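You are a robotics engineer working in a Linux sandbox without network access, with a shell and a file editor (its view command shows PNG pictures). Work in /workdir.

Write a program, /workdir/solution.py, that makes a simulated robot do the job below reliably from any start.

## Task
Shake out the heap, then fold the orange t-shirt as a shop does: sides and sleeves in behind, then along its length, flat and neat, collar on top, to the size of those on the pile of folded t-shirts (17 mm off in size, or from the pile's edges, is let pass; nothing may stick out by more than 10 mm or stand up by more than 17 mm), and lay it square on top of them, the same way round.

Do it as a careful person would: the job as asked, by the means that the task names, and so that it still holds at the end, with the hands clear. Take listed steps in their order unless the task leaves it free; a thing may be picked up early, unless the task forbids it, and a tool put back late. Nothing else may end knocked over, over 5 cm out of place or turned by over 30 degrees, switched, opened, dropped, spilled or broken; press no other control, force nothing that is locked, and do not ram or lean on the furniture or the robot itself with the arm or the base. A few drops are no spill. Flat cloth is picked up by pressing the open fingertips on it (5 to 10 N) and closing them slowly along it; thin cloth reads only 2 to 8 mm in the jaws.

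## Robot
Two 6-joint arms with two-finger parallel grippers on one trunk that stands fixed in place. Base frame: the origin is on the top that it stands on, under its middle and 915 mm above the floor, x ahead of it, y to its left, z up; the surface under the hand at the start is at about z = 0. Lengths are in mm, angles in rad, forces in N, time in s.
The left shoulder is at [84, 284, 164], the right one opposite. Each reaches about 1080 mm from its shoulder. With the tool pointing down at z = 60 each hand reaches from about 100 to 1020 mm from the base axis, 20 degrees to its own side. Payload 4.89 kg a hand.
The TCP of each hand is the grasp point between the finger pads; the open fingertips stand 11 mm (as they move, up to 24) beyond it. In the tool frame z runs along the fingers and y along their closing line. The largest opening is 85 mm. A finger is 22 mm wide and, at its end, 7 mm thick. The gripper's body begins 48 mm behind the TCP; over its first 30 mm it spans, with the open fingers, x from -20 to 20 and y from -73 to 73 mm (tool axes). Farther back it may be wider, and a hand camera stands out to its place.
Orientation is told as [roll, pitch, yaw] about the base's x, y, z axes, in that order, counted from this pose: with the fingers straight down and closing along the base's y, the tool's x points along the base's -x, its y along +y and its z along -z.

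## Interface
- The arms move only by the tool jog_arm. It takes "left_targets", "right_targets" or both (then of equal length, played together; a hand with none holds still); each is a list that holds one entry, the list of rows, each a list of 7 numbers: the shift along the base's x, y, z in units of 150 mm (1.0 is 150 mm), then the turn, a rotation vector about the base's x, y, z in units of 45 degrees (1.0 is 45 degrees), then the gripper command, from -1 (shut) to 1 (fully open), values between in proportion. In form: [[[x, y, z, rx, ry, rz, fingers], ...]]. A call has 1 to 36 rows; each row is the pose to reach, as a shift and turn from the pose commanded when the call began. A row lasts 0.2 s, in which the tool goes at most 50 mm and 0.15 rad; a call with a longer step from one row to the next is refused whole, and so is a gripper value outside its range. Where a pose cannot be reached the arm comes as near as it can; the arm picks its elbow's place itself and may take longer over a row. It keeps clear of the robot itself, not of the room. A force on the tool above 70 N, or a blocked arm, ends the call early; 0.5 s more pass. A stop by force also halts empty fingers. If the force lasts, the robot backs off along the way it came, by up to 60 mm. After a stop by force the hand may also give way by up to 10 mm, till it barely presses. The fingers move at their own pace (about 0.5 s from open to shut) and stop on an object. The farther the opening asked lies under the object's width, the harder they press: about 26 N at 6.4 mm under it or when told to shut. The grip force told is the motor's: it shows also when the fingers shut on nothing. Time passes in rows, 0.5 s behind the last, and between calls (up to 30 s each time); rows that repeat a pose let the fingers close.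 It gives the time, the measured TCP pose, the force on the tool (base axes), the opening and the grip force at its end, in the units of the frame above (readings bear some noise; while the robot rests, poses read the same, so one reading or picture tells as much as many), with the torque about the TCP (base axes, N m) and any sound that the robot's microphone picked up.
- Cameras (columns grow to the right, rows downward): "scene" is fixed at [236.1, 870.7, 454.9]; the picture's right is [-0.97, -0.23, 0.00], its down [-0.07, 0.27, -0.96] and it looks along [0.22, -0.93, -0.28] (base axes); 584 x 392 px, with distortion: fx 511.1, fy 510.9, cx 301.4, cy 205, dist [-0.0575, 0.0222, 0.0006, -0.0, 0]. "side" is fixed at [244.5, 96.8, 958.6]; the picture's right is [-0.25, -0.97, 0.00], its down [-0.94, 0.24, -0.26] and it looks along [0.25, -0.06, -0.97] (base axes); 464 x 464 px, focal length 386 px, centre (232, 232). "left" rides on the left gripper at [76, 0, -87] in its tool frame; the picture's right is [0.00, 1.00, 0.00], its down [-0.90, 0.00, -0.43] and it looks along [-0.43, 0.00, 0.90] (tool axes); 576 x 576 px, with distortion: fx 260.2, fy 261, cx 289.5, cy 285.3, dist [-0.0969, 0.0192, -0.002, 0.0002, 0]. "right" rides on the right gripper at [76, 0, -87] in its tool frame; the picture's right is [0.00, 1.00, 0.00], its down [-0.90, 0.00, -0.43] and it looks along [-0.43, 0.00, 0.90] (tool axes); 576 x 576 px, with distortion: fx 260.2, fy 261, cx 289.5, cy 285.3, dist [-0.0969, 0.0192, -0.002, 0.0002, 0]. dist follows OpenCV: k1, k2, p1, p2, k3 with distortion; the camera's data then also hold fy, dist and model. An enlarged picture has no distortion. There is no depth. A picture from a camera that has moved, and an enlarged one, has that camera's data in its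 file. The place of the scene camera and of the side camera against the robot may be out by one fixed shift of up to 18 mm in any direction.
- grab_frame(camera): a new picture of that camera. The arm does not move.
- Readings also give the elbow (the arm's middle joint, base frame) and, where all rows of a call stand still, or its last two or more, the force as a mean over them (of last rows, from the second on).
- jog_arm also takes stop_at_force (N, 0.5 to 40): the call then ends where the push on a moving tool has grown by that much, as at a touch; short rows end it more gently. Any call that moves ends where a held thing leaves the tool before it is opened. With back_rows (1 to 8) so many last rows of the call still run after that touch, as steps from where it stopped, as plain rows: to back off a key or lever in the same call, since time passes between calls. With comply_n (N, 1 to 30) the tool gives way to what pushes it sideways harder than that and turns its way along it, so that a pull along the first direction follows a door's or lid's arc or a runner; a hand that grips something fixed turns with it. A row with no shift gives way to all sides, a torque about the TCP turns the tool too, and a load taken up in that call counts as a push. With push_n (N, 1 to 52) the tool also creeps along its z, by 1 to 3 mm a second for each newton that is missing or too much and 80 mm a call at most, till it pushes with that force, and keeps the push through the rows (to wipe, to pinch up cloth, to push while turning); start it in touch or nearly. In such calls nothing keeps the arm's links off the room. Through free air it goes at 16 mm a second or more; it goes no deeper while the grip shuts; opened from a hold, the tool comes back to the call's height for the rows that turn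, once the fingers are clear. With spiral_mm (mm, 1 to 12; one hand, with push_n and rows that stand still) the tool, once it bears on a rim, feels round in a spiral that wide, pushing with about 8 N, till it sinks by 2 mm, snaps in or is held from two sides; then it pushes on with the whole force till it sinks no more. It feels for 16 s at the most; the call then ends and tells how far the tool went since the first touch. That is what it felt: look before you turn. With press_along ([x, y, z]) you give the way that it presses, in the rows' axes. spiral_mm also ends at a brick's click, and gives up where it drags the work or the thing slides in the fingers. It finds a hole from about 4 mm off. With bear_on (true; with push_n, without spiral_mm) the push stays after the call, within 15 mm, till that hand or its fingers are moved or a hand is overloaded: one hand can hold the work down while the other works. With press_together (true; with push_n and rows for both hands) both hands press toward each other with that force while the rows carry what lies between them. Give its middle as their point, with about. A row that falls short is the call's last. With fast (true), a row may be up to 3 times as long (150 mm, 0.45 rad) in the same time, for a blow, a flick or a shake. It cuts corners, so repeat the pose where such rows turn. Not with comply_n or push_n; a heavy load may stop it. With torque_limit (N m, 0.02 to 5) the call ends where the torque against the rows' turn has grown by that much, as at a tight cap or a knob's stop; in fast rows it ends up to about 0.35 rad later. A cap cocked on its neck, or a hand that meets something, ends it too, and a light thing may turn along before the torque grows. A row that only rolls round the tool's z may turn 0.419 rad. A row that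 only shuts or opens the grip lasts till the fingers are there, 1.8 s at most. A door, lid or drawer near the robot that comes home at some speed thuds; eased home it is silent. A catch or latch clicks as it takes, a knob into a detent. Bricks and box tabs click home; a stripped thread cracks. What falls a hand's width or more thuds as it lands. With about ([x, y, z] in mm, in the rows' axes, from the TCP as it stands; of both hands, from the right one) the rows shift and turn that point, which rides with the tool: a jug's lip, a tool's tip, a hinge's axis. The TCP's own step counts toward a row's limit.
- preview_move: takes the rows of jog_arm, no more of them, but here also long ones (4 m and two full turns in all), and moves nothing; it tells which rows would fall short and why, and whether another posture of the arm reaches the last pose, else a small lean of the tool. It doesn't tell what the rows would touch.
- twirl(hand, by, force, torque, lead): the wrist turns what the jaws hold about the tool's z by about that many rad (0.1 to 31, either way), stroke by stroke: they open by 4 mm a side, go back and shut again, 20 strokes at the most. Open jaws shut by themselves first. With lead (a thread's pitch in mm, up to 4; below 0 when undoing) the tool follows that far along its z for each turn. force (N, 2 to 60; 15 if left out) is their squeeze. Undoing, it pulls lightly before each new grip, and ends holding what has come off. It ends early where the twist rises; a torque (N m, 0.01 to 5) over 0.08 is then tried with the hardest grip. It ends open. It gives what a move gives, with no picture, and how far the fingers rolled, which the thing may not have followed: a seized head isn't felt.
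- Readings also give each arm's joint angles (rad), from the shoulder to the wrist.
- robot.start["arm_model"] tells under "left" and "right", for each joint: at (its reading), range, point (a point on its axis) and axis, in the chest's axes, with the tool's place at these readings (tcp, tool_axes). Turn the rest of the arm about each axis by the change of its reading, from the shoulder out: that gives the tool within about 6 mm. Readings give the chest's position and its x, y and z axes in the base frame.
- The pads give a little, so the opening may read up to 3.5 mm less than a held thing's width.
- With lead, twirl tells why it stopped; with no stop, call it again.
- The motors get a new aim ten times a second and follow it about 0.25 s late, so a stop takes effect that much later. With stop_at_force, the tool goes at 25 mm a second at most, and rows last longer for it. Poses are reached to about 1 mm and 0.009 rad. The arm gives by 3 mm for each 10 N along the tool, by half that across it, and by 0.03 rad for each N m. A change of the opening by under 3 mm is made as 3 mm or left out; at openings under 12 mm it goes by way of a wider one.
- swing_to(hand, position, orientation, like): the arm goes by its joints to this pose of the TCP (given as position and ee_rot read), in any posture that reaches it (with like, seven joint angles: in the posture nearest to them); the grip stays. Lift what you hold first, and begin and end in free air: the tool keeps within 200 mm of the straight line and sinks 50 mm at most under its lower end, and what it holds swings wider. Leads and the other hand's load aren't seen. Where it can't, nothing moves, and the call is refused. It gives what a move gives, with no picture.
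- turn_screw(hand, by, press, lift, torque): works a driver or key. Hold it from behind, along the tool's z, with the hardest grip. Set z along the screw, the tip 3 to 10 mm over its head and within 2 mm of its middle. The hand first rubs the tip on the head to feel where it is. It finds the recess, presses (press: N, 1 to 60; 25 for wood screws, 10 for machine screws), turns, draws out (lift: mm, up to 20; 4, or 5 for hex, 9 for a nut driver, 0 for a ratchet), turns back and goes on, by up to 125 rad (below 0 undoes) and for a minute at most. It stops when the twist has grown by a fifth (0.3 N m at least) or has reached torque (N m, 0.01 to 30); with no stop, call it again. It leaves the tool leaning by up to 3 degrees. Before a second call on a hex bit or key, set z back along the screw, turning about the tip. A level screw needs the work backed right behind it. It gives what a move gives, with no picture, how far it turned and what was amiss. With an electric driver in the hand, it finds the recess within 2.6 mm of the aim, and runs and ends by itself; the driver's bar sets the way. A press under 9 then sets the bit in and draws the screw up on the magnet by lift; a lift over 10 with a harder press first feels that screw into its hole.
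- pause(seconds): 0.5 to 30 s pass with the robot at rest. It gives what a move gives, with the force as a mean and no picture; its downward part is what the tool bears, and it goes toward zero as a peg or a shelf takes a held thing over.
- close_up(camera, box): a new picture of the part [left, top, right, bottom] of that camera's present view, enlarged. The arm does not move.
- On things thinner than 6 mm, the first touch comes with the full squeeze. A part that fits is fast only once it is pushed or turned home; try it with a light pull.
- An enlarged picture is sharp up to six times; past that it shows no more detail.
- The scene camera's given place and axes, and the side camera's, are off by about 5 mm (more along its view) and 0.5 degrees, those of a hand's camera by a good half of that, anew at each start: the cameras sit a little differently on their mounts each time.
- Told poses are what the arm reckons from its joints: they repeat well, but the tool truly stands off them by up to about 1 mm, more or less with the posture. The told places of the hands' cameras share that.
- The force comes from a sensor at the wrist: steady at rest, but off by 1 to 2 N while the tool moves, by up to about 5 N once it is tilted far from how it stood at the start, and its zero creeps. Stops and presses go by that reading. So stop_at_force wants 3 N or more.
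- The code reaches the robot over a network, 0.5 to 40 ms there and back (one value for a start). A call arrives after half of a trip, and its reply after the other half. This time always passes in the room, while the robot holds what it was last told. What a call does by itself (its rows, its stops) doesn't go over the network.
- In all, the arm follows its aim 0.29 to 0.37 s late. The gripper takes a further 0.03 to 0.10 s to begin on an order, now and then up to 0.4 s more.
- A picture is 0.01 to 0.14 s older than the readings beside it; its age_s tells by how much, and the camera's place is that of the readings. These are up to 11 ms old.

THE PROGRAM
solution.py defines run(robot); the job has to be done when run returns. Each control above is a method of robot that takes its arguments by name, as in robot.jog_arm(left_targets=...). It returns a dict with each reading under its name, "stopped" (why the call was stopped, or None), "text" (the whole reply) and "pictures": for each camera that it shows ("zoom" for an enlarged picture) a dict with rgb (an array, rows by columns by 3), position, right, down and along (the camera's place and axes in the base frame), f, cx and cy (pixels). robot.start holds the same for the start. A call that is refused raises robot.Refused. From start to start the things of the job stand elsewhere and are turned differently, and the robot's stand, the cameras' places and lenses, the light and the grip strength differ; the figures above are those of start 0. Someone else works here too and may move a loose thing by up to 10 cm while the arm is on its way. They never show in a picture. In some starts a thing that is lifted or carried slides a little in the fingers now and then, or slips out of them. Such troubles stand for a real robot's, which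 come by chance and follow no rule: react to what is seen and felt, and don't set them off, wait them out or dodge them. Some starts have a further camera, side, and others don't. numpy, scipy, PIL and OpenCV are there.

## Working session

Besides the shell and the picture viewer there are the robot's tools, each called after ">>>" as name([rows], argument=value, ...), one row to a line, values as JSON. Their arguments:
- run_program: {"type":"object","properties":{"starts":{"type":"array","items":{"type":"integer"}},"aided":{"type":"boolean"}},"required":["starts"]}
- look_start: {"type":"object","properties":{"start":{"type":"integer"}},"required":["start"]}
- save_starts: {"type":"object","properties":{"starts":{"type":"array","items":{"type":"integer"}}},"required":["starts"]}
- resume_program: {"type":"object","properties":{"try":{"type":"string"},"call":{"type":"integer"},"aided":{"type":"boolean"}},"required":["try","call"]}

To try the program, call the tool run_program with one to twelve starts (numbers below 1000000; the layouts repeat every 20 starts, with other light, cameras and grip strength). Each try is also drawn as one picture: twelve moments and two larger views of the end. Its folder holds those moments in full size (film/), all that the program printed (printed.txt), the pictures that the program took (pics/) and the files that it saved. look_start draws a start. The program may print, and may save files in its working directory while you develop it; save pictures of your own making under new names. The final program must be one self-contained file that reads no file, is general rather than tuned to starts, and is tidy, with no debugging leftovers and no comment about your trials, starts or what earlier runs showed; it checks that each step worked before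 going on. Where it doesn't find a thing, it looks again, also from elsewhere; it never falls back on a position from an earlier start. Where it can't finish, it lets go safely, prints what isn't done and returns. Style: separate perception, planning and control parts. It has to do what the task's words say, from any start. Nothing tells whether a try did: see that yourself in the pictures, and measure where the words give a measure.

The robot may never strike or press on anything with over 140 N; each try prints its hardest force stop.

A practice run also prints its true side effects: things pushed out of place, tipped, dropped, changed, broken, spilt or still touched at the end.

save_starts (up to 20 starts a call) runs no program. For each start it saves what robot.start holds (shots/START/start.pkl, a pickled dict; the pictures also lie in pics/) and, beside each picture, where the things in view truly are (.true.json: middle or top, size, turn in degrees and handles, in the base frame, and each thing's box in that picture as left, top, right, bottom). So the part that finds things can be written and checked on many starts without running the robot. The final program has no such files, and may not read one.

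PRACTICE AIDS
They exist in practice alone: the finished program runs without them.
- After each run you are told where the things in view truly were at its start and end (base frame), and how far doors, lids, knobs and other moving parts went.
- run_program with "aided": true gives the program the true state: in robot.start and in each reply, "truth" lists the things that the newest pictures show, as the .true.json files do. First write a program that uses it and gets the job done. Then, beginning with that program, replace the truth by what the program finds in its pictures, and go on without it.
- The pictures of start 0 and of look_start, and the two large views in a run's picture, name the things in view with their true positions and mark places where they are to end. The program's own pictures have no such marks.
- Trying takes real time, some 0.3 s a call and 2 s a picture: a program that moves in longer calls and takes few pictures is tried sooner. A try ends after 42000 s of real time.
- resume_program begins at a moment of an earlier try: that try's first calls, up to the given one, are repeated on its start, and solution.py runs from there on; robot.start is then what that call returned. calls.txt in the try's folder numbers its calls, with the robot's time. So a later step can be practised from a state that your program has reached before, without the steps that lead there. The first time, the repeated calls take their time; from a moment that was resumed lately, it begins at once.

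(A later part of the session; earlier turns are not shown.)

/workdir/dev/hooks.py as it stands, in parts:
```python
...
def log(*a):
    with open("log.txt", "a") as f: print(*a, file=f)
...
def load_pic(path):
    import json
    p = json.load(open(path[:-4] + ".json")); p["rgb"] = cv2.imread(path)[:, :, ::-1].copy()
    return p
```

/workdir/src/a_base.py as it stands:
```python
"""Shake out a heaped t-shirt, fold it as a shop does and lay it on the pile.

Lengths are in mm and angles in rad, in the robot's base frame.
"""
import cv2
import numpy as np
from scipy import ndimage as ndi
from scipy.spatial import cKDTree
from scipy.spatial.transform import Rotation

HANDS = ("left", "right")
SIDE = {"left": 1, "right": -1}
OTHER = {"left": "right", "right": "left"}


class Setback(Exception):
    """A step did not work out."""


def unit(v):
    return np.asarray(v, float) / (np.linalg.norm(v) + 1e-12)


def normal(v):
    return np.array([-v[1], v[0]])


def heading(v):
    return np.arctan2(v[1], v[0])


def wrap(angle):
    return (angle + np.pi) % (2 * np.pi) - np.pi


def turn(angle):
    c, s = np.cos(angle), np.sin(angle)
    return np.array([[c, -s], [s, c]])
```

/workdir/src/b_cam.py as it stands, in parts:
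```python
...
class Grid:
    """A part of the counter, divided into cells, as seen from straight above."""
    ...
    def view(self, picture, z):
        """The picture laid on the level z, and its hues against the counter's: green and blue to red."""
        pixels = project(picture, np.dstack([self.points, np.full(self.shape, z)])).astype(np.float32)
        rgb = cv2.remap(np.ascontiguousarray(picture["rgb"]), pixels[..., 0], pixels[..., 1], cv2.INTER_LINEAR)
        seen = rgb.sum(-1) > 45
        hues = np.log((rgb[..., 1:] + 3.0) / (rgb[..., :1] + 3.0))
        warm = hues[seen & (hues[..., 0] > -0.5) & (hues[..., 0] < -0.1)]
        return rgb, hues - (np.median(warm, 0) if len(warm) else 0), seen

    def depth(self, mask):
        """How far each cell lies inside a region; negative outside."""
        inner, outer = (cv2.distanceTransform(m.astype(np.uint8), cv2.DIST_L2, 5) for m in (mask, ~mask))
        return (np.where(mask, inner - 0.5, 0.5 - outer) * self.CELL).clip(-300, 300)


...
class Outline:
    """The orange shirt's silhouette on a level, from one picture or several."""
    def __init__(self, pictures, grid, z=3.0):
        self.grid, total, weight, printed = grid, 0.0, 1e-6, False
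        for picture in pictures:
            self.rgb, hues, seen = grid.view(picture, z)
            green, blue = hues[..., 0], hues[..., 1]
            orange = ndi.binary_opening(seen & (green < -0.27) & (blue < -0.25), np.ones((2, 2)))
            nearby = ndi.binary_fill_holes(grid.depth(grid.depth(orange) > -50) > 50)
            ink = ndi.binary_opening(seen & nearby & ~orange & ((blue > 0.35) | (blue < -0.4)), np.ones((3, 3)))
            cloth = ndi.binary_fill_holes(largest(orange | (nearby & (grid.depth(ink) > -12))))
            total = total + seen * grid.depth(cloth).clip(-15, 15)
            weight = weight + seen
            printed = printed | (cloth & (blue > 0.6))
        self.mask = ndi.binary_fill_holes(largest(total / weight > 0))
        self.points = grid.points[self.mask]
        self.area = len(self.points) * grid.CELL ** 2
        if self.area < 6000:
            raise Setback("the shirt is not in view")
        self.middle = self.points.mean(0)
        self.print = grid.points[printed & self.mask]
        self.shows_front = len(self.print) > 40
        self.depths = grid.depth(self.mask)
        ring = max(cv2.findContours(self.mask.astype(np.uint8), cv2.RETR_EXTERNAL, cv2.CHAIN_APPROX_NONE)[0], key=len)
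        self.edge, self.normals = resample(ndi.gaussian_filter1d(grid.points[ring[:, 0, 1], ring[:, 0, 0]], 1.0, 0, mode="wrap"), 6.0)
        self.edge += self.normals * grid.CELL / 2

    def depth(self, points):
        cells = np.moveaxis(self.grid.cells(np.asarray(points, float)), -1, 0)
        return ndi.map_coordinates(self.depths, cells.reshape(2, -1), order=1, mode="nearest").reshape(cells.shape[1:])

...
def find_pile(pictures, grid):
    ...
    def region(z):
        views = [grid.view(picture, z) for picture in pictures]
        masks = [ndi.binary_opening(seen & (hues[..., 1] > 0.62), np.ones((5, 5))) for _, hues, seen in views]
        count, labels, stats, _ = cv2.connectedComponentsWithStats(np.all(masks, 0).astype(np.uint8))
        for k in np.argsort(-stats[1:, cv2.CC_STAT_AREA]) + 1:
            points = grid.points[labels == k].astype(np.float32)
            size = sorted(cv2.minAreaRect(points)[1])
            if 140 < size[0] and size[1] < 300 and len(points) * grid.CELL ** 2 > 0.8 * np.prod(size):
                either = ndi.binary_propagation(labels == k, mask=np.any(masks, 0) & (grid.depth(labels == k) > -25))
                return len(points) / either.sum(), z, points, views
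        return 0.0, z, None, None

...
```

```bash
cd /workdir && cat dev/e4.py && cat dev/mock.py && cat dev/carry_search.py && cat /tmp/t1.py
```

```text
SG = {"left": 1, "right": -1}
OTHER = {"left": "right", "right": "left"}
START = int(os.getcwd().split("start")[-1].split("_")[0])
MIDY = 80.0
BASE = {"left": np.array([60.0, 420.0]), "right": np.array([60.0, -420.0])}
N = [0]
def unit(v): return np.asarray(v, float) / np.linalg.norm(v)
def snap(sil, lay=None, marks=(), text=""):
    N[0] += 1
    cv2.imwrite(f"v{N[0]:02d}.png", draw(sil, lay, marks, f"s{START} v{N[0]} {text}"))
def look_pose(h, y=190): return ([390, MIDY + SG[h] * y, 470], DOWN, 1.0)
def grasp_R(h, c, near=None):
    a = np.degrees(np.arctan2(c[1], c[0])) - 90
    n = -SG[h] * 35 if near is None else near
    return pose((a - n + 90) % 180 - 90 + n)
def look(A, up=70):
    A.go({h: (A.p[h] + [0, 0, up if A.p[h][2] < 120 else 0],) for h in HANDS}, {**{h: look_pose(h) for h in HANDS}, "turn": 0.42}, step=130, fast=True)
    p = A.pics(*HANDS); T(A)
    return Sil(list(p.values()))
def pinch(A, grips, also={}, press=2.0, floor=0.0):
    # grips: hand -> (anchor, direction, R, w0, share); the TCP is at anchor + direction * w * share
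    def at(g, w, dz): return [*(g[0] + g[1] * max(w, 4) * g[4]), floor + tip(w) + dz]
    A.go({**{h: (at(g, g[3], 60), g[2], G(g[3])) for h, g in grips.items()}, **also, "turn": 0.42}, step=130, fast=True)
    legs = [{**{h: (at(g, g[3], 14),) for h, g in grips.items()}, "n": 1}, {**{h: (at(g, g[3], 2 - press),) for h, g in grips.items()}, "n": 2}]
    for f in (0.75, 0.5, 0.25, 0):
        legs.append({**{h: (at(g, g[3] * f, 2 * f - press), None, G(g[3] * f)) for h, g in grips.items()}, "n": 1})
    legs.append({**{h: (at(g, 0, 1 - press),) for h, g in grips.items()}, "n": 1})
    A.go(*legs)
    A.say("pinched")
def tilted(h, R, t):
    az = -SG[h] * D(55)
    return rz(az) @ ry(-D(t)) @ rz(-az) @ R
def hang_lay(A, h):
    s = SG[h]; R = pose(-s * 60)
    top = np.array([330, -s * 170, 620.])
    A.go({h: (A.p[h] + [0, 0, 150],), "step": 80}, {h: (top, tilted(h, R, 45)), "turn": 0.35, "step": 120},
         *[{h: (top + [0, 0, dz],), "n": 1} for dz in (60, -80, 60, -80, 60, -40)],
         {h: ([330, -s * 220, 540],), "n": 2}, {h: ([330, s * 300, 70], pose(0)), "turn": 0.3, "step": 80}, fast=True)
    A.say("laid")
def far_tip(sil, frm):
    P = pts_of(sil.mask)
    d = np.linalg.norm(P - frm, axis=1)
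    t = P[np.argmax(d)]
    u = unit(P[np.linalg.norm(P - t, axis=1) < 45].mean(0) - t)
    return t + 24 * u, np.array([-u[1], u[0]]), d.max()
def sharpest(sil):
    P = pts_of(sil.mask); c = P.mean(0)
    tree = cKDTree(P)
    score = [np.linalg.norm(e - c) - 0.5 * len(tree.query_ball_point(e, 35)) for e in sil.edge]
    t = sil.edge[int(np.argmax(score))]
    u = unit(P[np.linalg.norm(P - t, axis=1) < 40].mean(0) - t)
    return t + 22 * u, np.array([-u[1], u[0]])
def lay_both(A, span, hang, direction, Rs, inset=20):
    z = hang + 24 + 50
    def row(x, z): return {h: ([x, MIDY + SG[h] * span / 2, z], Rs[h]) for h in HANDS}
    A.go({h: (A.p[h] + [0, 0, 120],) for h in HANDS}, {**row(370, z), "turn": 0.3}, *[{**row(370, z + dz), "n": 1} for dz in (30, -40, 30, -40, 0, 0)], step=90, fast=True)
    A.say("both up"); A.pics(*HANDS); T(A)
    x0 = 375 - direction * (hang / 2 + 15)
    x1 = 375 + direction * (hang / 2 + 5 - inset)
    A.go({**row(x0, hang + 24 + 15), "step": 70}, {**row(x1 - direction * 25, 45), "step": 75}, {**row(x1, 32), "n": 1}, fast=True)
    A.say("both laid")
def rough(A, sil):
    p, c = sharpest(sil)
    h = "right" if p[1] < 150 else "left"
    snap(sil, None, [p], "rough")
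    pinch(A, {h: (p, c, grasp_R(h, c), 45, 0)}, also={OTHER[h]: look_pose(OTHER[h], 260)})
    for k in range(4):
        hang_lay(A, h)
        o = OTHER[h]
        sil = Sil([A.pics(o)[o]]); T(A)
        p, c, L = far_tip(sil, A.p[h][:2])
        snap(sil, None, [p], f"len {L:.0f}"); log("    len", L)
        if L > 420 or (k and L > 380) or k == 3:
            break
        A.go({h: (None, None, 1.0), "n": 1}, {h: (A.p[h] + [0, 0, 100],), "n": 1}, fast=True)
        pinch(A, {o: (p, c, grasp_R(o, c), 45, 0)}, also={h: look_pose(h, 260)})
        h = o
    pinch(A, {o: (p, c, grasp_R(o, c), 45, 0)})
    span = np.linalg.norm((A.p["left"] - A.p["right"])[:2])
    lay_both(A, span + 20, 340, -1, {h: DOWN for h in HANDS})
    A.go({**{h: (None, None, G(50)) for h in HANDS}, "n": 1})
def sites(V):
    e = unit([87, -42])
    if V == 1:
        return {"S": ((88, -35), e), "H": ((106, -420), (1, 0))}
    return {"S": ((95, -72), (0.435, 0.9)), "H": ((140, -388), (0, -1))}
def site_ok(sil, lay, u, rim):
    P = lay.place(FABRIC)
    p = lay.place(np.array(u, float))
    near = np.linalg.norm(P - p, axis=1) < 22
    other = near & (np.linalg.norm(FABRIC - u, axis=1) > 45)
    E = EDGE[np.linalg.norm(EDGE - u, axis=1) < rim]
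    return other.sum() < 12 and np.mean(abs(sil.inside(lay.place(E)))) < 9 and sil.inside(p) > 5
def relay(A, sil, lay, prefer, V):
    S = sites(V); w0 = 45
    def site(k, s):
        a, c = np.array(S[k][0], float) * [s, 1], np.array(S[k][1], float) * [s, 1]
        return a, c, a + c * w0 / 2
    ok = {(k, s): site_ok(sil, lay, site(k, s)[2], 45) for k in "SH" for s in (1, -1)}
    log("    ok", ok)
    pairs = [[(k, 1), (k, -1)] for k in prefer] + [[("S", s), ("H", s)] for s in (1, -1)]
    pair = next((p for p in pairs if all(ok[q] for q in p)), None)
    if pair is None:
        return None
    W = []
    for k, s in pair:
        a, c, m = site(k, s)
        W.append((lay.place(m), unit(lay.place(m + 5 * c) - lay.place(m - 5 * c)), m, a))
    W.sort(key=lambda w: -w[0][1])
    line = unit(W[0][0] - W[1][0])
    spin = np.pi / 2 - np.arctan2(line[1], line[0])
    grips = {h: (w[0] - w[1] * w0 / 2, w[1], grasp_R(h, w[1], -SG[h] * 35 - np.degrees(spin) / 2), w0, 0.5) for h, w in zip(HANDS, W)}
    mid = (W[0][2] + W[1][2]) / 2
    inward = unit(np.array([0, -230]) - mid)
    b = turn2(spin) @ (lay.place(W[0][2] + 8 * inward) - W[0][0])
    face_up = len(sil.print) > 60
    direction = np.sign(b[0]) * (1 if face_up else -1)
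    snap(sil, lay, [w[0] for w in W], f"m{lay.matched} c{lay.cost:.0f} {pair} up{face_up} d{direction} V{V}")
    pinch(A, grips)
    A.pics(*HANDS)
    Rs = {h: rz(spin) @ grips[h][2] for h in HANDS}
    span = np.linalg.norm(W[0][3] - W[1][3]) + 4
    same = pair[0][0] == pair[1][0]
    lay_both(A, span + 4, {"S": 400, "H": 425}[pair[0][0]] if same else 370, direction, Rs)
    A.pics(*HANDS)
    p0 = {h: A.p[h].copy() for h in HANDS}
    out = {h: turn2(spin) @ grips[h][1] for h in HANDS}
    flip = face_up and V == 2
    if flip:
        out = {h: np.array([direction, 0.0]) for h in HANDS}
    dz = 6 if flip else 0.5
    legs = [{**{h: ([*p0[h][:2], tip(0) + dz],) for h in HANDS}, "n": 1}]
    for w in (15, 30, 45):
        legs.append({**{h: ([*(p0[h][:2] + out[h] * w / 2), tip(w) + dz], None, G(w)) for h in HANDS}, "n": 1})
    if flip:
        legs.append({**{h: ([*(p0[h][:2] + out[h] * 60), tip(45) + dz],) for h in HANDS}, "n": 2})
    A.go(*legs); A.say("spread")
    return pair[0][0]
def side_fold(A, sil, lay, s, w0, tilt):
    R2 = turn2(lay.angle)
    out, upv = R2 @ [s, 0], R2 @ [0, 1]
    pts = []
    for v, umax in ((-418, 175), (-128, 275)):
        us = np.arange(100, umax, 2.0)
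        ins = np.min([sil.inside(lay.place(np.stack([s * us, np.full_like(us, v + dv)], 1))) for dv in (-8, 0, 8)], 0) > 0
        edge = us[np.nonzero(ins)[0].max()]
        pts.append((edge - 8 - w0, v))
    log("    side", s, pts)
    W = [lay.place(np.array([s * u, v])) for u, v in pts]
    far = int(W[1][0] > W[0][0])
    hf = "left" if out[1] > 0 else "right"
    hands = {hf: far, OTHER[hf]: 1 - far}
    snap(sil, lay, W, f"side {s} w{w0} t{tilt}")
    grips = {h: (W[i], out, grasp_R(h, out, 0), w0, 0.5) for h, i in hands.items()}
    pinch(A, grips); A.pics(*HANDS)
    m = 94.5 + 4
    legs = []
    for a in np.radians(np.arange(20, 181, 20)):
        leg = {"n": 1}
        for h, i in hands.items():
            r = pts[i][0] - m
            u = m + r * np.cos(a)
            z = 24.2 + 0.75 * r * np.sin(a) + 10 * np.sin(a) + 8 * a / np.pi
            leg[h] = ([*lay.place(np.array([s * u, pts[i][1]])), z],)
        legs.append(leg)
    A.go(*legs); A.say("over"); A.pics(*HANDS)
    p0 = {h: A.p[h].copy() for h in HANDS}
    legs = [{**{h: ([*(p0[h][:2] - out * w / 2), tip(w) + 7], None, G(w)) for h in HANDS}, "n": 1} for w in (20, 40)]
    if tilt:
        legs.append({**{h: ([*(p0[h][:2] - out * (20 + w0 + 10)), tip(40) + 7],) for h in HANDS}, "n": 3})
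    A.go(*legs); A.say("swept")
def length_fold(A, sil, lay, w0):
    upv = turn2(lay.angle) @ [0, 1]
    W = {}
    for s in (1, -1):
        vs = np.arange(-80, 20, 2.0)
        ins = np.min([sil.inside(lay.place(np.stack([np.full_like(vs, s * u), vs], 1))) for u in (62, 72, 80)], 0) > 0
        W[s] = np.array([s * 72.0, vs[np.nonzero(ins)[0].max()] - 6 - w0])
    log("    length", W)
    hands = dict(zip(HANDS, sorted(W, key=lambda s: -lay.place(W[s])[1])))
    snap(sil, lay, [lay.place(w) for w in W.values()], "length")
    pinch(A, {h: (lay.place(W[s]), upv, grasp_R(h, upv, -90 * SG[h]), w0, 0.5) for h, s in hands.items()}, floor=2); A.pics(*HANDS)
    m = -229 - 6
    legs = []
    for f in np.linspace(0, 1, 15)[1:]:
        leg = {"n": 1}
        for h, s in hands.items():
            r = W[s][1] - m
            v = m + r * (1 - 2 * f)
            z = 24.2 + 0.72 * r * np.sin(np.pi * f) ** 0.9 + 12 * f
            leg[h] = ([*lay.place(np.array([W[s][0], v])), z],)
        legs.append(leg)
    A.go(*legs[:10]); A.pics("left", "side", "scene"); A.go(*legs[10:]); A.say("over"); A.pics(*HANDS)
    p0 = {h: A.p[h].copy() for h in HANDS}
    legs = [{**{h: ([*(p0[h][:2] - upv * w / 2), tip(w) + 10], None, G(w)) for h in HANDS}, "n": 1} for w in (20, 40)]
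    legs.append({**{h: ([*(p0[h][:2] - upv * (20 + w0 + 15)), tip(40) + 9],) for h in HANDS}, "n": 3})
    A.go(*legs); A.say("swept")
def carry(A, sil, upv, kind, pile):
    side = np.array([-upv[1], upv[0]])
    P = pts_of(sil.mask)
    a, b = np.percentile(P @ upv, [0.3, 99.7]), np.percentile(P @ side, [1, 99])
    log("    packet", np.diff(a), np.diff(b))
    c = upv * a.mean() + side * b.mean()
    pc, pa = np.array(pile["centre"][:2]), D(pile["yaw"] + 90)
    spin = (pa - np.arctan2(upv[1], upv[0]) + np.pi / 2) % (2 * np.pi) - np.pi / 2
    e, half, inset = {"collar": (upv, 114, 62), "left": (side, 94, 34), "right": (-side, 94, 34), "fold": (-upv, 114, 34)}[kind]
    h, w0 = "left", 50
    g = c + e * (half - inset)
    R = grasp_R(h, e, 10 - np.degrees(spin) / 2)
    snap(sil, None, [g], "carry " + kind)
    pinch(A, {h: (g - e * w0 / 2, e, R, w0, 0.5)}, floor=5, also={"right": ([330, -250, 300], pose(60, 60), 1.0)}); A.pics(h)
    hang = 2 * half - inset - w0 / 2
    A.go({h: ([*(g - e * hang * 0.5), 24 + hang * 0.6],)}, {h: ([*(g - e * hang * 0.8), 24 + hang + 70],)}, step=40)
    A.say("lifted"); A.pics("left", "right"); T(A)
    e2 = turn2(spin) @ e
    R2 = rz(spin) @ R
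    end = pc + e2 * (half - inset - w0 / 2 + 3)
    td = pc - e2 * (half - 5)
    Rt = R2
    if kind == "collar":
        Rt = Rot.from_rotvec(np.r_[-e2[1], e2[0], 0] * D(40)).as_matrix() @ R2
    A.go({h: ([340, 330, 24 + hang + 90], R2), "turn": 0.25}, {h: ([*td, 42 + 24 + hang + 25], Rt), "turn": 0.2}, {h: (None,), "n": 2}, step=60, fast=True)
    A.say("above pile"); A.pics("left", "side", "scene"); T(A)
    A.go({h: ([*(td + e2 * 10), 42 + 24 + hang - 5],)}, {h: ([*(end - e2 * 15), 42 + 24 + 25], R2)}, {h: ([*end, 42 + 24 + 6],), "n": 2}, step=30)
    A.say("on pile"); A.pics("left")
    A.go(*[{h: ([*(end + e2 * w / 2), 42 + tip(w) + 5], None, G(w)), "n": 1} for w in (15, 30, 50)]); A.say("spread")
    A.go({h: (A.p[h] + [0, 0, 80],)}, {h: ([370, 510, 330], DOWN, 1.0), "turn": 0.4}, step=100, fast=True)
    A.pics("left", "side"); T(A)
def run(robot):
    A = Arms(robot)
    k = [0, 2, 4, 7, 9, 15, 5, 10, 11, 16, 6, 13].index(START)
    V = 1 if k % 2 == (k // 4) % 2 else 2
    A.go({"left": ([370, 510, 330], DOWN, 1.0)}, step=130, fast=True)
    A.pics("left")
    things = A.truth["things"] if isinstance(A.truth, dict) else A.truth
    pile = next((o for o in things if "blue" in o["name"]), {"centre": [290, 510], "yaw": -90})
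    log("pile", pile)
    sil = look(A)
    prefer, n = "SH", 0
    for it in range(7):
        lay = fit(sil)[0] if sil.area > 45000 else None
        done = None
        if lay is not None and lay.matched > 550:
            flat = Lay(lay.angle, lay.shift)
            dev = sil.inside(flat.place(EDGE))
            log("    fit", lay.matched, lay.cost, len(lay.folds), "dev", np.percentile(dev, [0, 3, 97, 100]).round(), "print", len(sil.print))
            if len(sil.print) < 60 and abs(np.sin(lay.angle)) > 0.9 and (np.percentile(dev, 3) > -13 or (n >= 4 and np.percentile(dev, 3) > -30)):
                break
            if n >= 4: 
                snap(sil, lay, [], "gave up"); return
            done = relay(A, sil, lay, prefer, V)
        if done is None:
            if it >= 4:
                snap(sil, lay, [], "gave up"); return
            if lay is not None: snap(sil, lay, [], f"m{lay.matched} c{lay.cost:.0f} no pair")
            rough(A, sil)
        else:
            n += 1
            prefer = "HS" if done == "S" else "SH"
        sil = look(A)
    else:
        return
    lay = flat
    w0 = (32, 40, 26)[k // 4]
    side_fold(A, sil, lay, 1, w0, k % 4 != 3)
    sil = look(A)
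    side_fold(A, sil, lay, -1, w0, k % 4 != 3)
    sil = look(A)
    length_fold(A, sil, lay, 40)
    sil = look(A)
    carry(A, sil, -turn2(lay.angle) @ [0, 1], ("collar", "left", "right")[k % 3], pile)
# dry run without physics: fake robot that shows a drawn shirt, to catch exceptions and over-long rows
import sys,os,pickle,numpy as np,cv2,json
src=open('/workdir/solution.py').read()
os.makedirs('/tmp/mock_start0',exist_ok=True); os.chdir('/tmp/mock_start0'); os.system('rm -f /tmp/mock_start0/*')
ns={}; exec(compile(src,'solution.py','exec'),ns)
from scipy.spatial.transform import Rotation as Rot
st=pickle.load(open('/workdir/shots/0/start.pkl','rb')); truth=json.load(open('/workdir/shots/0/pics/000_side.true.json'))['things']
sys.path.insert(0,'/workdir/dev'); import lib0
import glob
P=sorted(glob.glob('/workdir/runs/004_start0/pics/*.png'))
seq=[{'left':lib0.load_pic('/workdir/runs/003_start2/pics/002_left.png'),'right':lib0.load_pic('/workdir/runs/003_start2/pics/003_right.png')},{'left':lib0.load_pic(P[16]),'right':lib0.load_pic(P[17])}]
def flat():
    im=np.zeros((700,1000,3),np.uint8); im[:]=(200,150,95)
    Q=ns['OUTLINE']@ns['turn2'](np.pi/2).T+[150,80]
    cv2.fillPoly(im,[np.stack([500-Q[:,1],700-Q[:,0]],1).astype(np.int32)],(200,90,35))
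    p=dict(rgb=im,position=np.array([350,0,5000.]),right=np.array([0,-1,0.]),down=np.array([-1,0,0.]),along=np.array([0,0,-1.]),f=5000.,cx=500,cy=350)
    return {'left':p,'right':p}
class R:
    class Refused(Exception): pass
    def __init__(s): s.start=st; s.r=dict(st); s.n=0
    def jog_arm(s,left_targets=None,right_targets=None,fast=False,**kw):
        s.n+=1; r=dict(s.r)
        for h,t in (('left',left_targets),('right',right_targets)):
            if t is None: continue
            a=np.vstack([np.zeros(7),t[0]]); assert len(a)<=37 and np.isfinite(a).all() and abs(a[:,6]).max()<=1
            assert np.linalg.norm(np.diff(a[:,:3],axis=0),axis=1).max()*150<=(150 if fast else 50),('long',s.n)
            q=Rot.from_rotvec(a[:,3:6]*np.pi/4); assert (q[1:]*q[:-1].inv()).magnitude().max()<=(0.45 if fast else 0.15),('turn',s.n)
            r[h+'_position']=list(np.array(r[h+'_position'])+a[-1,:3]*150); r[h+'_ee_rot']=list((q[-1]*Rot.from_euler('xyz',r[h+'_ee_rot'])).as_euler('xyz')); r[h+'_width']=max(4,(a[-1,6]+1)*42.5); n=len(a)-1
        r['clock']+=n*0.2+0.5; s.r=r; return r
    def grab_frame(s,camera):
        t=s.r['clock']; d=seq[0] if t<5 else seq[1] if t<T1 else flat()
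        return dict(s.r,pictures={camera:d.get(camera,d['left'])},truth=truth)
T1=float(sys.argv[1]) if len(sys.argv)>1 else 45
r=R(); ns['run'](r); print('clock',r.r['clock'],'calls',r.n)
import pickle,json,itertools,sys
exec(open('/workdir/src/a_base.py').read()); exec(open('/workdir/src/d_control.py').read())
class R: start=pickle.load(open('/workdir/shots/0/start.pkl','rb'))
rig=Rig(R)
piles=[]
for k in range(20):
    for cam in ('side','scene','left'):
        t=json.load(open(f'/workdir/shots/{k}/pics/000_{cam}.true.json'))['things']
        b=[o for o in t if 'blue' in o['name']]
        if b: piles.append((k,np.array(b[0]['centre'][:2]),np.radians(b[0]['yaw']+90))); break
def tips(p,yaw,lean):
    s=state(p[:2],p[2],yaw,0,lean); s[:3]-=attitude(s).apply([0,0,-24]); return s
D=np.radians
if __name__=='__main__':
  for k,c,a in piles:
    e=np.array([np.cos(a),np.sin(a)]); n=normal(e); line=f'{k:2d} {c.astype(int)} {np.degrees(a):4.0f} '
    for f in (0,0.33,0.66,1):
        x=-106+f*198; z=42+215-f*195
        opt={}
        for h in HANDS:
            p=np.r_[c+e*x+n*SIDE[h]*78,z]; o=[]
            for le in range(-70,41,15):
                for ln in ((-40,-20,0,20) if h=='left' else (0,15,30,45,60)):
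                    if np.hypot(le,ln)>80: continue
                    for y in (-1,1):
                        s=tips(p,a+y*np.pi/2,D(le)*e+D(ln)*n); parts,room=rig.arms[h].shape(s)
                        if h=='left':
                            q=np.r_[c+e*x-n*94,z]; room=min(room,10+gaps(np.array([[q,q*[1,1,0]+[0,0,50]],[q,q+np.r_[n*189,0]]]),np.array([8.,8]),parts[:5],Arm.RADII[:5]))
                        if room>0: o.append((le,ln,y,parts,room))
            opt[h]=o
        best=(-99,-99)
        for l in opt['left']:
            for r in opt['right']:
                g=min(l[4],r[4],gaps(l[3],Arm.RADII,r[3],Arm.RADII)-5)
                sc=min(g,25)-0.08*(abs(l[0])+abs(r[0]))-0.15*(abs(l[1])+abs(r[1]))
                if sc>best[0]: best=(sc,round(g),l[:3],r[:3])
        line+=' | '+' '.join(str(v).replace(' ','') for v in best[1:])
    print(line,flush=True)
import os,glob
os.makedirs('/tmp/w',exist_ok=True); os.chdir('/tmp/w'); os.system('rm -f /tmp/w/*')
for f in ('src/a_base.py','src/b_cam.py','dev/hooks.py'): exec(open('/workdir/'+f).read())
G=Grid((60,644),(-400,400))
for s in (0,2,4,5,6,7,9,10,11,13,15,16):
    P=sorted(glob.glob(f'/workdir/runs/006_start{s}/pics/*.png'))
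    pic=load_pic([p for p in P if '002_left' in p][0])
    b=find_pile([pic],Grid((60,560),(280,800)))
    print(s,'pile',b and (b.middle.round(),np.degrees(heading(b.up)).round(),round(b.width),round(b.length),b.top),open(f'/workdir/runs/006_start{s}/log.txt').readline()[38:110])
    looks=[(a,b) for a,b in zip(P,P[1:]) if 'left' in a and 'right' in b and abs(load_pic(a)['position'][2]-565)<25 and abs(load_pic(a)['position'][1]-270)<40 and abs(load_pic(b)['position'][1]+110)<40 and load_pic(a)['position'][0]<360]
    if len(looks)>1:
        t=time.time(); o=Outline([load_pic(p) for p in looks[1]],G); t1=time.time(); l=read_lay(o)
        snap(o,l,text=f'{s} m{l.matched:.0f} f{o.shows_front}'); print('   ',o.area,l.matched,len(o.print),round(t1-t,2),round(time.time()-t1,2))
```

```bash
cd /workdir && ls runs && cat runs/009_start15/log.txt && cat shots/0/pics/000_side.true.json | python3 -c "
import json,sys
t=json.load(sys.stdin)
for o in t['things']:
    if 'shirt' in o['name']: print(o)
print([k for k in t])
" && ls runs/006_start0 && cat runs/006_start0/log.txt | head -60
```

```text
002_start0
003_start2
003_start8
004_start0
004_start2
004_start4
004_start7
005_start0
005_start10
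005_start11
005_start13
005_start15
005_start16
005_start2
005_start4
005_start5
005_start6
005_start7
005_start9
006_start0
006_start10
006_start11
006_start13
006_start15
006_start16
006_start2
006_start4
006_start5
006_start6
006_start7
006_start9
007_start0
008_start15
009_start15
[down] t=42.3 real=22 L [563, 197, 24] F[-0.8, 0.6, 4.6] w32.5 R [529, -88, 25] F[-0.3, -0.5, 6.5] w32.8
[pinched] t=44.0 real=46 L [549, 198, 25] F[1.4, -0.6, 7.3] w2.4 R [516, -86, 26] F[2.4, -0.7, 8.8] w2.0
[up] t=45.8 real=75 L [492, 205, 68] F[-0.6, -0.6, -1.0] w2.4 R [466, -81, 67] F[0.3, 0.2, 0.2] w2.0
[over] t=48.4 real=115 L [437, 211, 31] F[-0.4, -0.8, 0.1] w2.4 R [418, -76, 32] F[0.3, 0.7, 1.6] w2.0
{'name': 'orange t-shirt', 'centre': [358.0, 80.0, 35.0], 'corners': [[451.0, 79.0, 7.0], [367.0, 184.0, 7.0], [238.0, 74.0, 11.0], [330.0, -26.0, 2.0]], 'top_z': 117.0, 'own_corners': [[402.0, 73.0, 1.0], [352.0, 53.0, 2.0], [242.0, 70.0, 1.0], [398.0, 138.0, 1.0]], 'lies_open': 0.18, 'neck': [329.0, 81.0, 56.0], 'box': [182, 253, 270, 339]}
{'name': 'folded blue t-shirt', 'centre': [299.0, 514.0, 31.0], 'size': [189.0, 229.0, 21.0], 'yaw': -85.0, 'tilt': 0, 'foot_top_z': [21.0, 42.0], 'box': [0, 308, 93, 422]}
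{'name': 'folded green t-shirt', 'centre': [304.0, 513.0, 10.0], 'size': [189.0, 229.0, 21.0], 'yaw': -86.0, 'tilt': 0, 'foot_top_z': [-2.0, 22.0], 'box': [38, 310, 97, 419]}
['time_s', 'things']
calls.txt
film
film.png
log.txt
pics
printed.txt
solution.py
v01.png
v02.png
v03.png
v04.png
v05.png
v06.png
v07.png
v08.png
v09.png
pile {'name': 'folded blue t-shirt', 'centre': [299.0, 514.0, 31.0], 'size': [189.0, 229.0, 21.0], 'yaw': -85.0, 'tilt': 0, 'foot_top_z': [21.0, 42.0]}
    truth [[402, 73, 1], [352, 53, 2], [242, 70, 1], [398, 138, 1]] neck [329.0, 81.0, 56.0] open 0.18 top 117.0
[pinched] t=15.7 real=268 
    L [390 340 470] F[0.2, -0.5, 0.1] w85.2 g0.2 R [251  66  26] F[0.4, 1.2, 7.8] w6.0 g14.0
[laid] t=21.3 real=444 
    L [390 339 470] F[0.0, -0.5, 0.0] w85.2 g0.1 R [ 329 -300   70] F[-0.1, 0.8, 0.0] w5.2 g25.6
    truth [[384, 99, 4], [306, -26, 4], [318, -301, 45], [394, 110, 18]] neck [311.0, -122.0, 12.0] open 0.29 top 68.0
    len 416.9844121786808
[pinched] t=28.1 real=592 
    L [401  86  28] F[-0.7, 0.0, 13.9] w8.4 g24.3 R [ 390 -180  470] F[-0.3, 0.1, -0.2] w85.2 g0.1
[laid] t=30.5 real=673 stopped in row 9 (left hand): the held thing left the tool; the commanded pose is now the measured one left hand out of reach, approached as far as the arm can: row 8 (row 8: the arm would meet the other arm; short by 29.0 mm and 0.0 rad)
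    L [ 330 -171  651] F[-1.9, 0.2, 1.6] w0.0 g0.1 R [ 390 -180  469] F[0.0, 0.2, 0.5] w85.2 g0.0
    truth [[237, -163, 50], [285, -287, 4], [431, -276, 2], [418, -11, 2]] neck [461.0, -123.0, 12.0] open 0.38 top 59.0
    len 189.45632742138753
[pinched] t=37.8 real=800 
    L [390 340 370] F[-0.4, -0.7, 0.1] w85.2 g0.1 R [398 -20  26] F[1.2, -0.3, 8.1] w4.4 g25.9
[laid] t=43.4 real=959 
    L [390 340 370] F[0.0, -0.3, -0.1] w85.2 g0.1 R [ 329 -300   69] F[-0.2, 1.1, -0.2] w4.4 g25.4
    truth [[289, -61, 27], [326, 111, 8], [400, 38, 11], [344, -300, 46]] neck [385.0, -105.0, 2.0] open 0.37 top 71.0
    len 406.31514862234707
[pinched] t=48.7 real=1123 
    L [314  82  26] F[-1.0, 2.0, 14.1] w4.0 g25.4 R [ 329 -299   69] F[0.0, 0.7, 0.0] w4.4 g25.3
[both up] t=52.0 real=1193 
    L [370 282 413] F[0.1, -0.3, -0.4] w3.6 g26.2 R [ 369 -120  413] F[0.0, 0.7, -0.2] w4.4 g26.1
    truth [[343, 92, 213], [360, 282, 403], [391, 189, 88], [384, -121, 390]] neck [351.0, -50.0, 172.0] open 0.15 top 417.0
[both laid] t=54.7 real=1266  left hand out of reach, approached as far as the arm can: row 10 (row 10: the arm would meet the robot's body; short by 4.0 mm and 0.0 rad)
    L [248 281  47] F[0.5, -0.2, -0.1] w3.6 g26.0 R [ 244 -120   44] F[0.5, 0.2, 0.1] w4.4 g25.9
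    truth [[362, 94, 2], [233, 296, 2], [535, 171, 2], [183, -151, 16]] neck [424.0, -65.0, 2.0] open 0.68 top 31.0
    fit 624 12804.0 2 dev [-168. -164.    4.    9.] print 0
    ok {('S', 1): np.True_, ('S', -1): np.True_, ('H', 1): np.False_, ('H', -1): np.False_}
[pinched] t=64.3 real=1346 
    L [493  16  38] F[-0.2, -0.2, -0.4] w0.0 g19.4 R [ 356 -103   36] F[-0.5, 0.1, 0.6] w0.0 g21.0
[both up] t=67.6 real=1362 
    L [398 172 488] F[-0.1, -0.3, -0.4] w0.0 g19.7 R [394 -12 486] F[-0.3, 0.1, 0.0] w0.0 g21.4
    truth [[362, 94, 2], [233, 296, 2], [535, 171, 2], [183, -151, 16]] neck [424.0, -65.0, 2.0] open 0.68 top 31.0
[both laid] t=70.9 real=1372 
    L [588 172  47] F[-0.3, -0.3, -0.5] w0.0 g19.1 R [583 -11  45] F[-0.5, 0.3, 0.4] w0.0 g20.4
[spread] t=72.4 real=1377 
    L [578 193  38] F[-0.1, 0.2, -0.1] w45.2 g0.2 R [574 -32  35] F[-0.2, 0.8, 0.7] w45.6 g0.0
    truth [[362, 94, 2], [233, 296, 2], [535, 171, 2], [183, -151, 16]] neck [424.0, -65.0, 2.0] open 0.68 top 31.0
    fit 636 12912.0 2 dev [-168. -164.    4.    9.] print 0
    ok {('S', 1): np.True_, ('S', -1): np.True_, ('H', 1): np.False_, ('H', -1): np.False_}
[pinched] t=79.0 real=1410 
    L [493  16  38] F[0.2, 0.0, 0.1] w0.0 g20.7 R [ 356 -104   36] F[-0.7, 0.3, 0.6] w0.0 g21.7
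[both up] t=82.3 real=1424 
    L [398 172 489] F[-0.1, -0.3, -0.1] w0.0 g20.8 R [394 -11 487] F[0.2, 0.7, 0.1] w0.0 g20.7
    truth [[362, 94, 2], [233, 296, 2], [535, 171, 2], [183, -151, 16]] neck [424.0, -65.0, 2.0] open 0.68 top 31.0
[both laid] t=85.7 real=1435 
    L [588 172  48] F[-0.6, -0.6, -0.5] w0.0 g21.4 R [584 -11  45] F[-0.3, 0.6, 0.5] w0.0 g20.8
[spread] t=87.2 real=1440 
    L [578 192  37] F[-0.2, -0.5, 0.4] w44.8 g0.1 R [574 -32  35] F[-0.5, 0.5, 0.3] w44.8 g0.0
    truth [[362, 94, 2], [233, 296, 2], [535, 171, 2], [183, -151, 16]] neck [424.0, -65.0, 2.0] open 0.68 top 31.0
    fit 624 12768.0 2 dev [-168. -164.    4.    8.] print 0
    ok {('S', 1): np.True_, ('S', -1): np.True_, ('H', 1): np.False_, ('H', -1): np.False_}
[pinched] t=95.5 real=1488 
    L [494  16  38] F[0.2, 0.3, -0.3] w0.0 g20.3 R [ 356 -105   36] F[-0.3, 0.2, 0.4] w0.0 g21.3
[both up] t=98.8 real=1503 
    L [398 172 489] F[-0.2, -0.1, -0.1] w0.0 g19.9 R [394 -12 487] F[-0.1, 0.7, 0.7] w0.0 g20.6
    truth [[362, 94, 2], [233, 296, 2], [535, 171, 2], [183, -151, 16]] neck [424.0, -65.0, 2.0] open 0.68 top 31.0
[both laid] t=103.1 real=1520 
```

View /workdir/start0/pics/000_side.png

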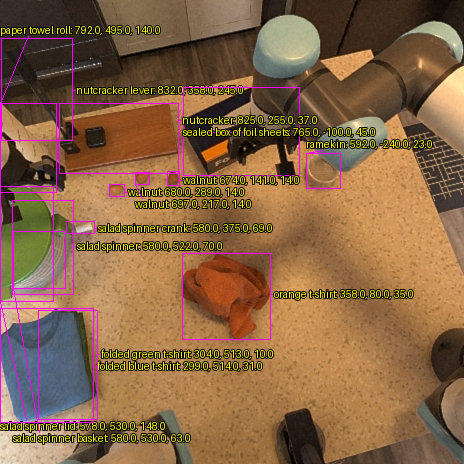

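View /tmp/m.png

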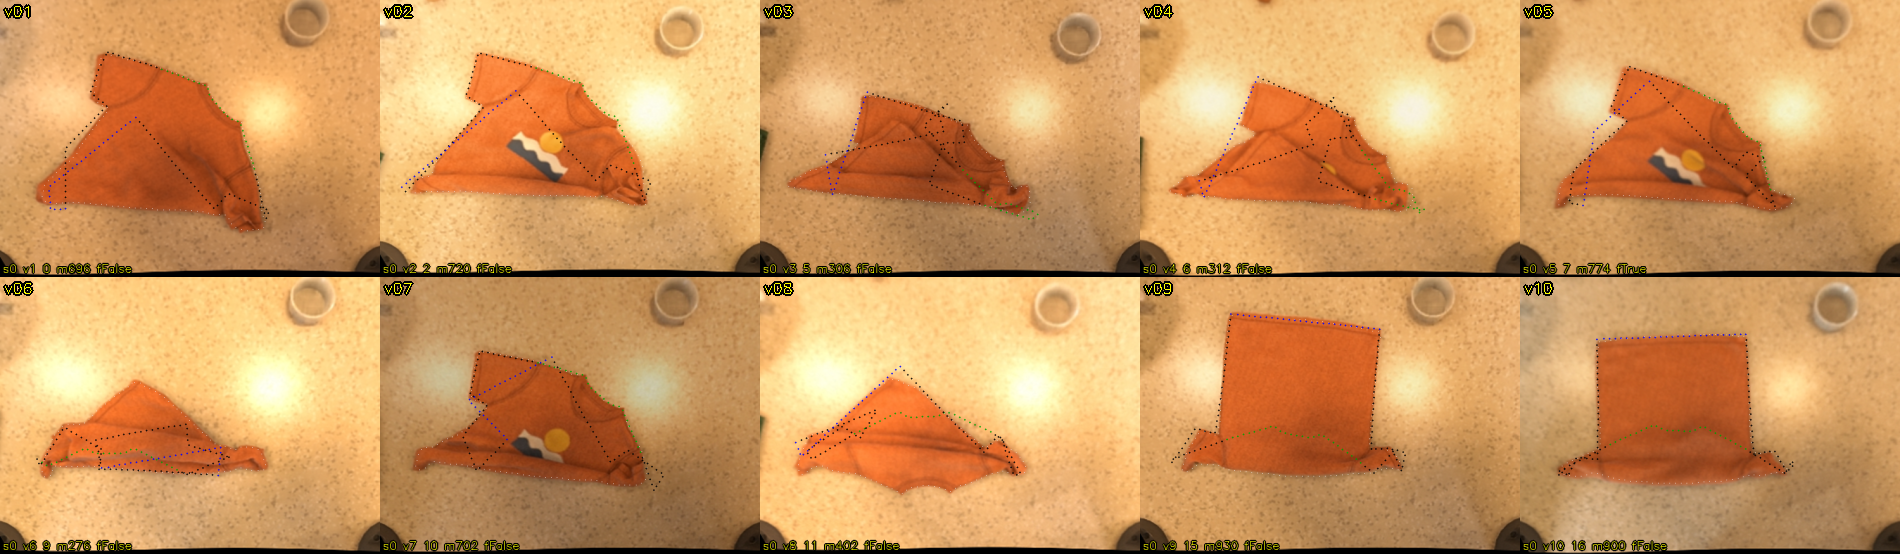

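```bash
cd /workdir && cat > /tmp/t2.py <<'EOF'
import os,glob
os.makedirs('/tmp/w',exist_ok=True); os.chdir('/tmp/w'); os.system('rm -f /tmp/w/*')
for f in ('src/a_base.py','src/b_cam.py','dev/hooks.py'): exec(open('/workdir/'+f).read())
G=Grid((60,644),(-400,400)); GP=Grid((60,560),(280,800))
np.set_printoptions(precision=2,suppress=True,linewidth=200)
for s in (0,2,4,5,6,7,9,10,11,13,15,16):
    P=sorted(glob.glob(f'/workdir/runs/006_start{s}/pics/*.png'))
    pic=load_pic([p for p in P if '002_left' in p][0])
    c=np.array(eval(open(f'/workdir/runs/006_start{s}/log.txt').readline()[5:])['centre'][:2])
    rgb,h,seen=GP.view(pic,42)
    m=np.linalg.norm(GP.points-c,axis=2)<70
    t=np.linalg.norm(GP.points-[330,340],axis=2)<40
    print(s,'pile',np.percentile(h[m],[2,50,98],axis=0).T.ravel(),rgb[m].mean(0).round(),'table',np.percentile(h[t],[2,50,98],axis=0).T.ravel(),rgb[t].mean(0).round())
    looks=[(a,b) for a,b in zip(P,P[1:]) if 'left' in a and 'right' in b and abs(load_pic(a)['position'][2]-565)<25 and abs(load_pic(a)['position'][1]-270)<40 and abs(load_pic(b)['position'][1]+110)<40 and load_pic(a)['position'][0]<360]
    if len(looks)>1:
        pics=[load_pic(p) for p in looks[1]]
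        o=Outline(pics,G)
        for p in pics:
            rgb,h,seen=G.view(p,3); m=o.depths>8
            print('     cloth',np.median(h[m],0),'n blue>',[(t,int((h[m][:,1]>t).sum())) for t in (-0.1,0.1,0.3,0.5)],'green>-0.1',int((h[m][:,0]>-0.1).sum()))
EOF
python3 /tmp/t2.py 2>&1 | grep -v Warn
```

```text
0 pile [0.35 0.42 0.46 0.81 0.96 1.04] [ 92. 110. 135.] table [-0.08 -0.02  0.13 -0.25 -0.13  0.11] [247. 195. 125.]
     cloth [-0.49 -0.92] n blue> [(-0.1, 0), (0.1, 0), (0.3, 0), (0.5, 0)] green>-0.1 0
     cloth [-0.48 -0.91] n blue> [(-0.1, 0), (0.1, 0), (0.3, 0), (0.5, 0)] green>-0.1 0
2 pile [0.27 0.35 0.4  0.62 0.82 0.88] [106. 128. 141.] table [ 0.01  0.15  0.19 -0.06  0.22  0.45] [234. 224. 172.]
     cloth [-0.5  -0.92] n blue> [(-0.1, 1277), (0.1, 1135), (0.3, 560), (0.5, 210)] green>-0.1 1202
     cloth [-0.49 -0.91] n blue> [(-0.1, 1282), (0.1, 1159), (0.3, 472), (0.5, 24)] green>-0.1 1229
4 pile [0.32 0.41 0.45 0.71 0.91 0.97] [ 98. 116. 138.] table [-0.08  0.02  0.16 -0.28 -0.06  0.2 ] [247. 201. 134.]
5 pile [0.3  0.35 0.38 0.66 0.73 0.8 ] [78. 81. 78.] table [-0.03  0.04  0.17 -0.12  0.03  0.26] [232. 182. 117.]
     cloth [-0.49 -0.91] n blue> [(-0.1, 0), (0.1, 0), (0.3, 0), (0.5, 0)] green>-0.1 0
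     cloth [-0.49 -0.89] n blue> [(-0.1, 0), (0.1, 0), (0.3, 0), (0.5, 0)] green>-0.1 0
6 pile [0.3  0.34 0.37 0.69 0.75 0.79] [ 96. 105.  99.] table [0.05 0.21 0.26 0.07 0.36 0.63] [233. 217. 164.]
     cloth [-0.52 -0.96] n blue> [(-0.1, 0), (0.1, 0), (0.3, 0), (0.5, 0)] green>-0.1 0
     cloth [-0.51 -0.95] n blue> [(-0.1, 0), (0.1, 0), (0.3, 0), (0.5, 0)] green>-0.1 0
7 pile [0.33 0.38 0.43 0.75 0.85 0.96] [ 99. 119. 129.] table [ 0.01  0.15  0.21 -0.02  0.24  0.5 ] [253. 236. 178.]
     cloth [-0.47 -0.88] n blue> [(-0.1, 967), (0.1, 856), (0.3, 397), (0.5, 280)] green>-0.1 920
     cloth [-0.48 -0.91] n blue> [(-0.1, 1002), (0.1, 866), (0.3, 352), (0.5, 206)] green>-0.1 937
9 pile [0.3  0.36 0.39 0.67 0.81 0.87] [ 97. 109. 116.] table [-0.03  0.11  0.22 -0.14  0.12  0.37] [253. 219. 152.]
     cloth [-0.5  -0.94] n blue> [(-0.1, 0), (0.1, 0), (0.3, 0), (0.5, 0)] green>-0.1 0
     cloth [-0.5  -0.92] n blue> [(-0.1, 0), (0.1, 0), (0.3, 0), (0.5, 0)] green>-0.1 0
10 pile [0.3  0.36 0.39 0.66 0.79 0.84] [ 96. 109. 116.] table [-0.04  0.1   0.21 -0.18  0.1   0.35] [250. 218. 152.]
     cloth [-0.49 -0.92] n blue> [(-0.1, 737), (0.1, 629), (0.3, 222), (0.5, 139)] green>-0.1 702
     cloth [-0.5  -0.99] n blue> [(-0.1, 769), (0.1, 623), (0.3, 257), (0.5, 157)] green>-0.1 729
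11 pile [0.25 0.3  0.34 0.55 0.65 0.74] [102. 110. 108.] table [-0.01  0.12  0.22 -0.09  0.14  0.38] [250. 224. 159.]
     cloth [-0.49 -0.91] n blue> [(-0.1, 0), (0.1, 0), (0.3, 0), (0.5, 0)] green>-0.1 0
     cloth [-0.51 -0.9 ] n blue> [(-0.1, 0), (0.1, 0), (0.3, 0), (0.5, 0)] green>-0.1 0
13 pile [0.3  0.38 0.43 0.68 0.87 0.94] [ 93. 111. 124.] table [-0.03  0.11  0.22 -0.16  0.12  0.41] [220. 199. 140.]
15 pile [0.32 0.36 0.4  0.72 0.8  0.84] [87. 95. 92.] table [-0.    0.1   0.21 -0.03  0.17  0.38] [243. 203. 137.]
     cloth [-0.47 -0.89] n blue> [(-0.1, 0), (0.1, 0), (0.3, 0), (0.5, 0)] green>-0.1 0
     cloth [-0.48 -0.92] n blue> [(-0.1, 0), (0.1, 0), (0.3, 0), (0.5, 0)] green>-0.1 0
16 pile [0.35 0.43 0.47 0.77 0.95 1.01] [ 86. 105. 123.] table [-0.09 -0.07  0.05 -0.29 -0.22 -0.01] [237. 179. 109.]
     cloth [-0.48 -0.9 ] n blue> [(-0.1, 0), (0.1, 0), (0.3, 0), (0.5, 0)] green>-0.1 0
     cloth [-0.48 -0.89] n blue> [(-0.1, 0), (0.1, 0), (0.3, 0), (0.5, 0)] green>-0.1 0
```

```bash
cd /workdir && python3 - <<'EOF'
s=open('src/b_cam.py').read()
s=s.replace('''        """The picture laid on the level z, and its hues against the counter's: green and blue to red."""''','''        """The picture laid on the level z, and its tones against the counter's: green to red, blue to red, red."""''')
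s=s.replace('''        hues = np.log((rgb[..., 1:] + 3.0) / (rgb[..., :1] + 3.0))
        warm = hues[seen & (hues[..., 0] > -0.5) & (hues[..., 0] < -0.1)]
        return rgb, hues - (np.median(warm, 0) if len(warm) else 0), seen''','''        tones = np.log(rgb + 3.0) @ np.array([[-1, -1, 1], [1, 0, 0], [0, 1, 0]])
        counter = tones[seen & (tones[..., 0] > -0.5) & (tones[..., 0] < -0.1)]
        return rgb, tones - (np.median(counter, 0) if len(counter) else 0), seen''')
s=s.replace('''        return (np.where(mask, inner - 0.5, 0.5 - outer) * self.CELL).clip(-300, 300)''','''        return np.where(mask, inner - 0.5, 0.5 - outer).clip(-200, 200) * self.CELL''')
s=s.replace('''self.rgb, hues, seen = grid.view(picture, z)
            green, blue = hues[..., 0], hues[..., 1]''','''self.rgb, tones, seen = grid.view(picture, z)
            green, blue = tones[..., 0], tones[..., 1]''')
s=s.replace("printed = printed | (cloth & (blue > 0.6))","printed = printed | ((grid.depth(cloth) > 5) & (blue > 0.1))")
s=s.replace("self.shows_front = len(self.print) > 40","self.shows_front = len(self.print) > 80")
s=s.replace("masks = [ndi.binary_opening(seen & (hues[..., 1] > 0.62), np.ones((5, 5))) for _, hues, seen in views]",
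"masks = [ndi.binary_opening(seen & (tones[..., 1] - tones[..., 0] > 0.18) & (tones[..., 1] > 0.4) & (tones[..., 2] < -0.3), np.ones((5, 5)))\n                 for _, tones, seen in views]")
open('src/b_cam.py','w').write(s)
EOF
python3 /tmp/t1.py 2>&1 | tail -30
```

```text
0 pile (array([290., 516.]), np.float64(5.0), 183, 228, np.float64(16.0)) centre': [299.0, 514.0, 31.0], 'size': [189.0, 229.0, 21.0], 'yaw': -85.
    102092.0 696.0 0 0.1 0.69
2 pile (array([269., 518.]), np.float64(-19.0), 183, 228, np.float64(16.0)) centre': [273.0, 518.0, 31.0], 'size': [189.0, 229.0, 21.0], 'yaw': -109
    93144.0 720.0 1265 0.1 0.58
4 pile (array([279., 534.]), np.float64(-12.0), 181, 225, np.float64(16.0)) centre': [284.0, 533.0, 31.0], 'size': [189.0, 229.0, 21.0], 'yaw': -103
5 pile (array([296., 503.]), np.float64(-10.0), 183, 227, np.float64(16.0)) centre': [300.0, 500.0, 31.0], 'size': [189.0, 229.0, 21.0], 'yaw': -100
    65564.0 306.0 0 0.1 0.72
6 pile (array([267., 504.]), np.float64(2.0), 184, 229, np.float64(16.0)) centre': [270.0, 503.0, 31.0], 'size': [189.0, 229.0, 21.0], 'yaw': -89.
    74148.0 312.0 0 0.1 0.61
7 pile (array([305., 507.]), np.float64(4.0), 180, 224, np.float64(16.0)) centre': [305.0, 506.0, 31.0], 'size': [189.0, 229.0, 21.0], 'yaw': -86.
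    79868.0 774.0 1058 0.11 0.71
9 pile (array([285., 514.]), np.float64(-6.0), 180, 224, np.float64(16.0)) centre': [291.0, 510.0, 31.0], 'size': [189.0, 229.0, 21.0], 'yaw': -96.
    49232.0 276.0 0 0.11 0.57
10 pile (array([298., 500.]), np.float64(6.0), 181, 225, np.float64(16.0)) centre': [304.0, 499.0, 31.0], 'size': [189.0, 229.0, 21.0], 'yaw': -86.
    80312.0 702.0 793 0.11 0.73
11 pile (array([279., 504.]), np.float64(-9.0), 180, 224, np.float64(16.0)) centre': [283.0, 502.0, 31.0], 'size': [189.0, 229.0, 21.0], 'yaw': -100
    61196.0 402.0 0 0.1 0.66
13 pile (array([293., 529.]), np.float64(-15.0), 180, 223, np.float64(16.0)) centre': [296.0, 527.0, 31.0], 'size': [189.0, 229.0, 21.0], 'yaw': -106
15 pile (array([297., 525.]), np.float64(-1.0), 181, 225, np.float64(16.0)) centre': [305.0, 526.0, 31.0], 'size': [189.0, 229.0, 21.0], 'yaw': -92.
    109636.0 930.0 0 0.1 0.61
16 pile (array([272., 532.]), np.float64(24.0), 181, 226, np.float64(16.0)) centre': [275.0, 532.0, 31.0], 'size': [189.0, 229.0, 21.0], 'yaw': -67.
    102304.0 900.0 0 0.1 0.56
```

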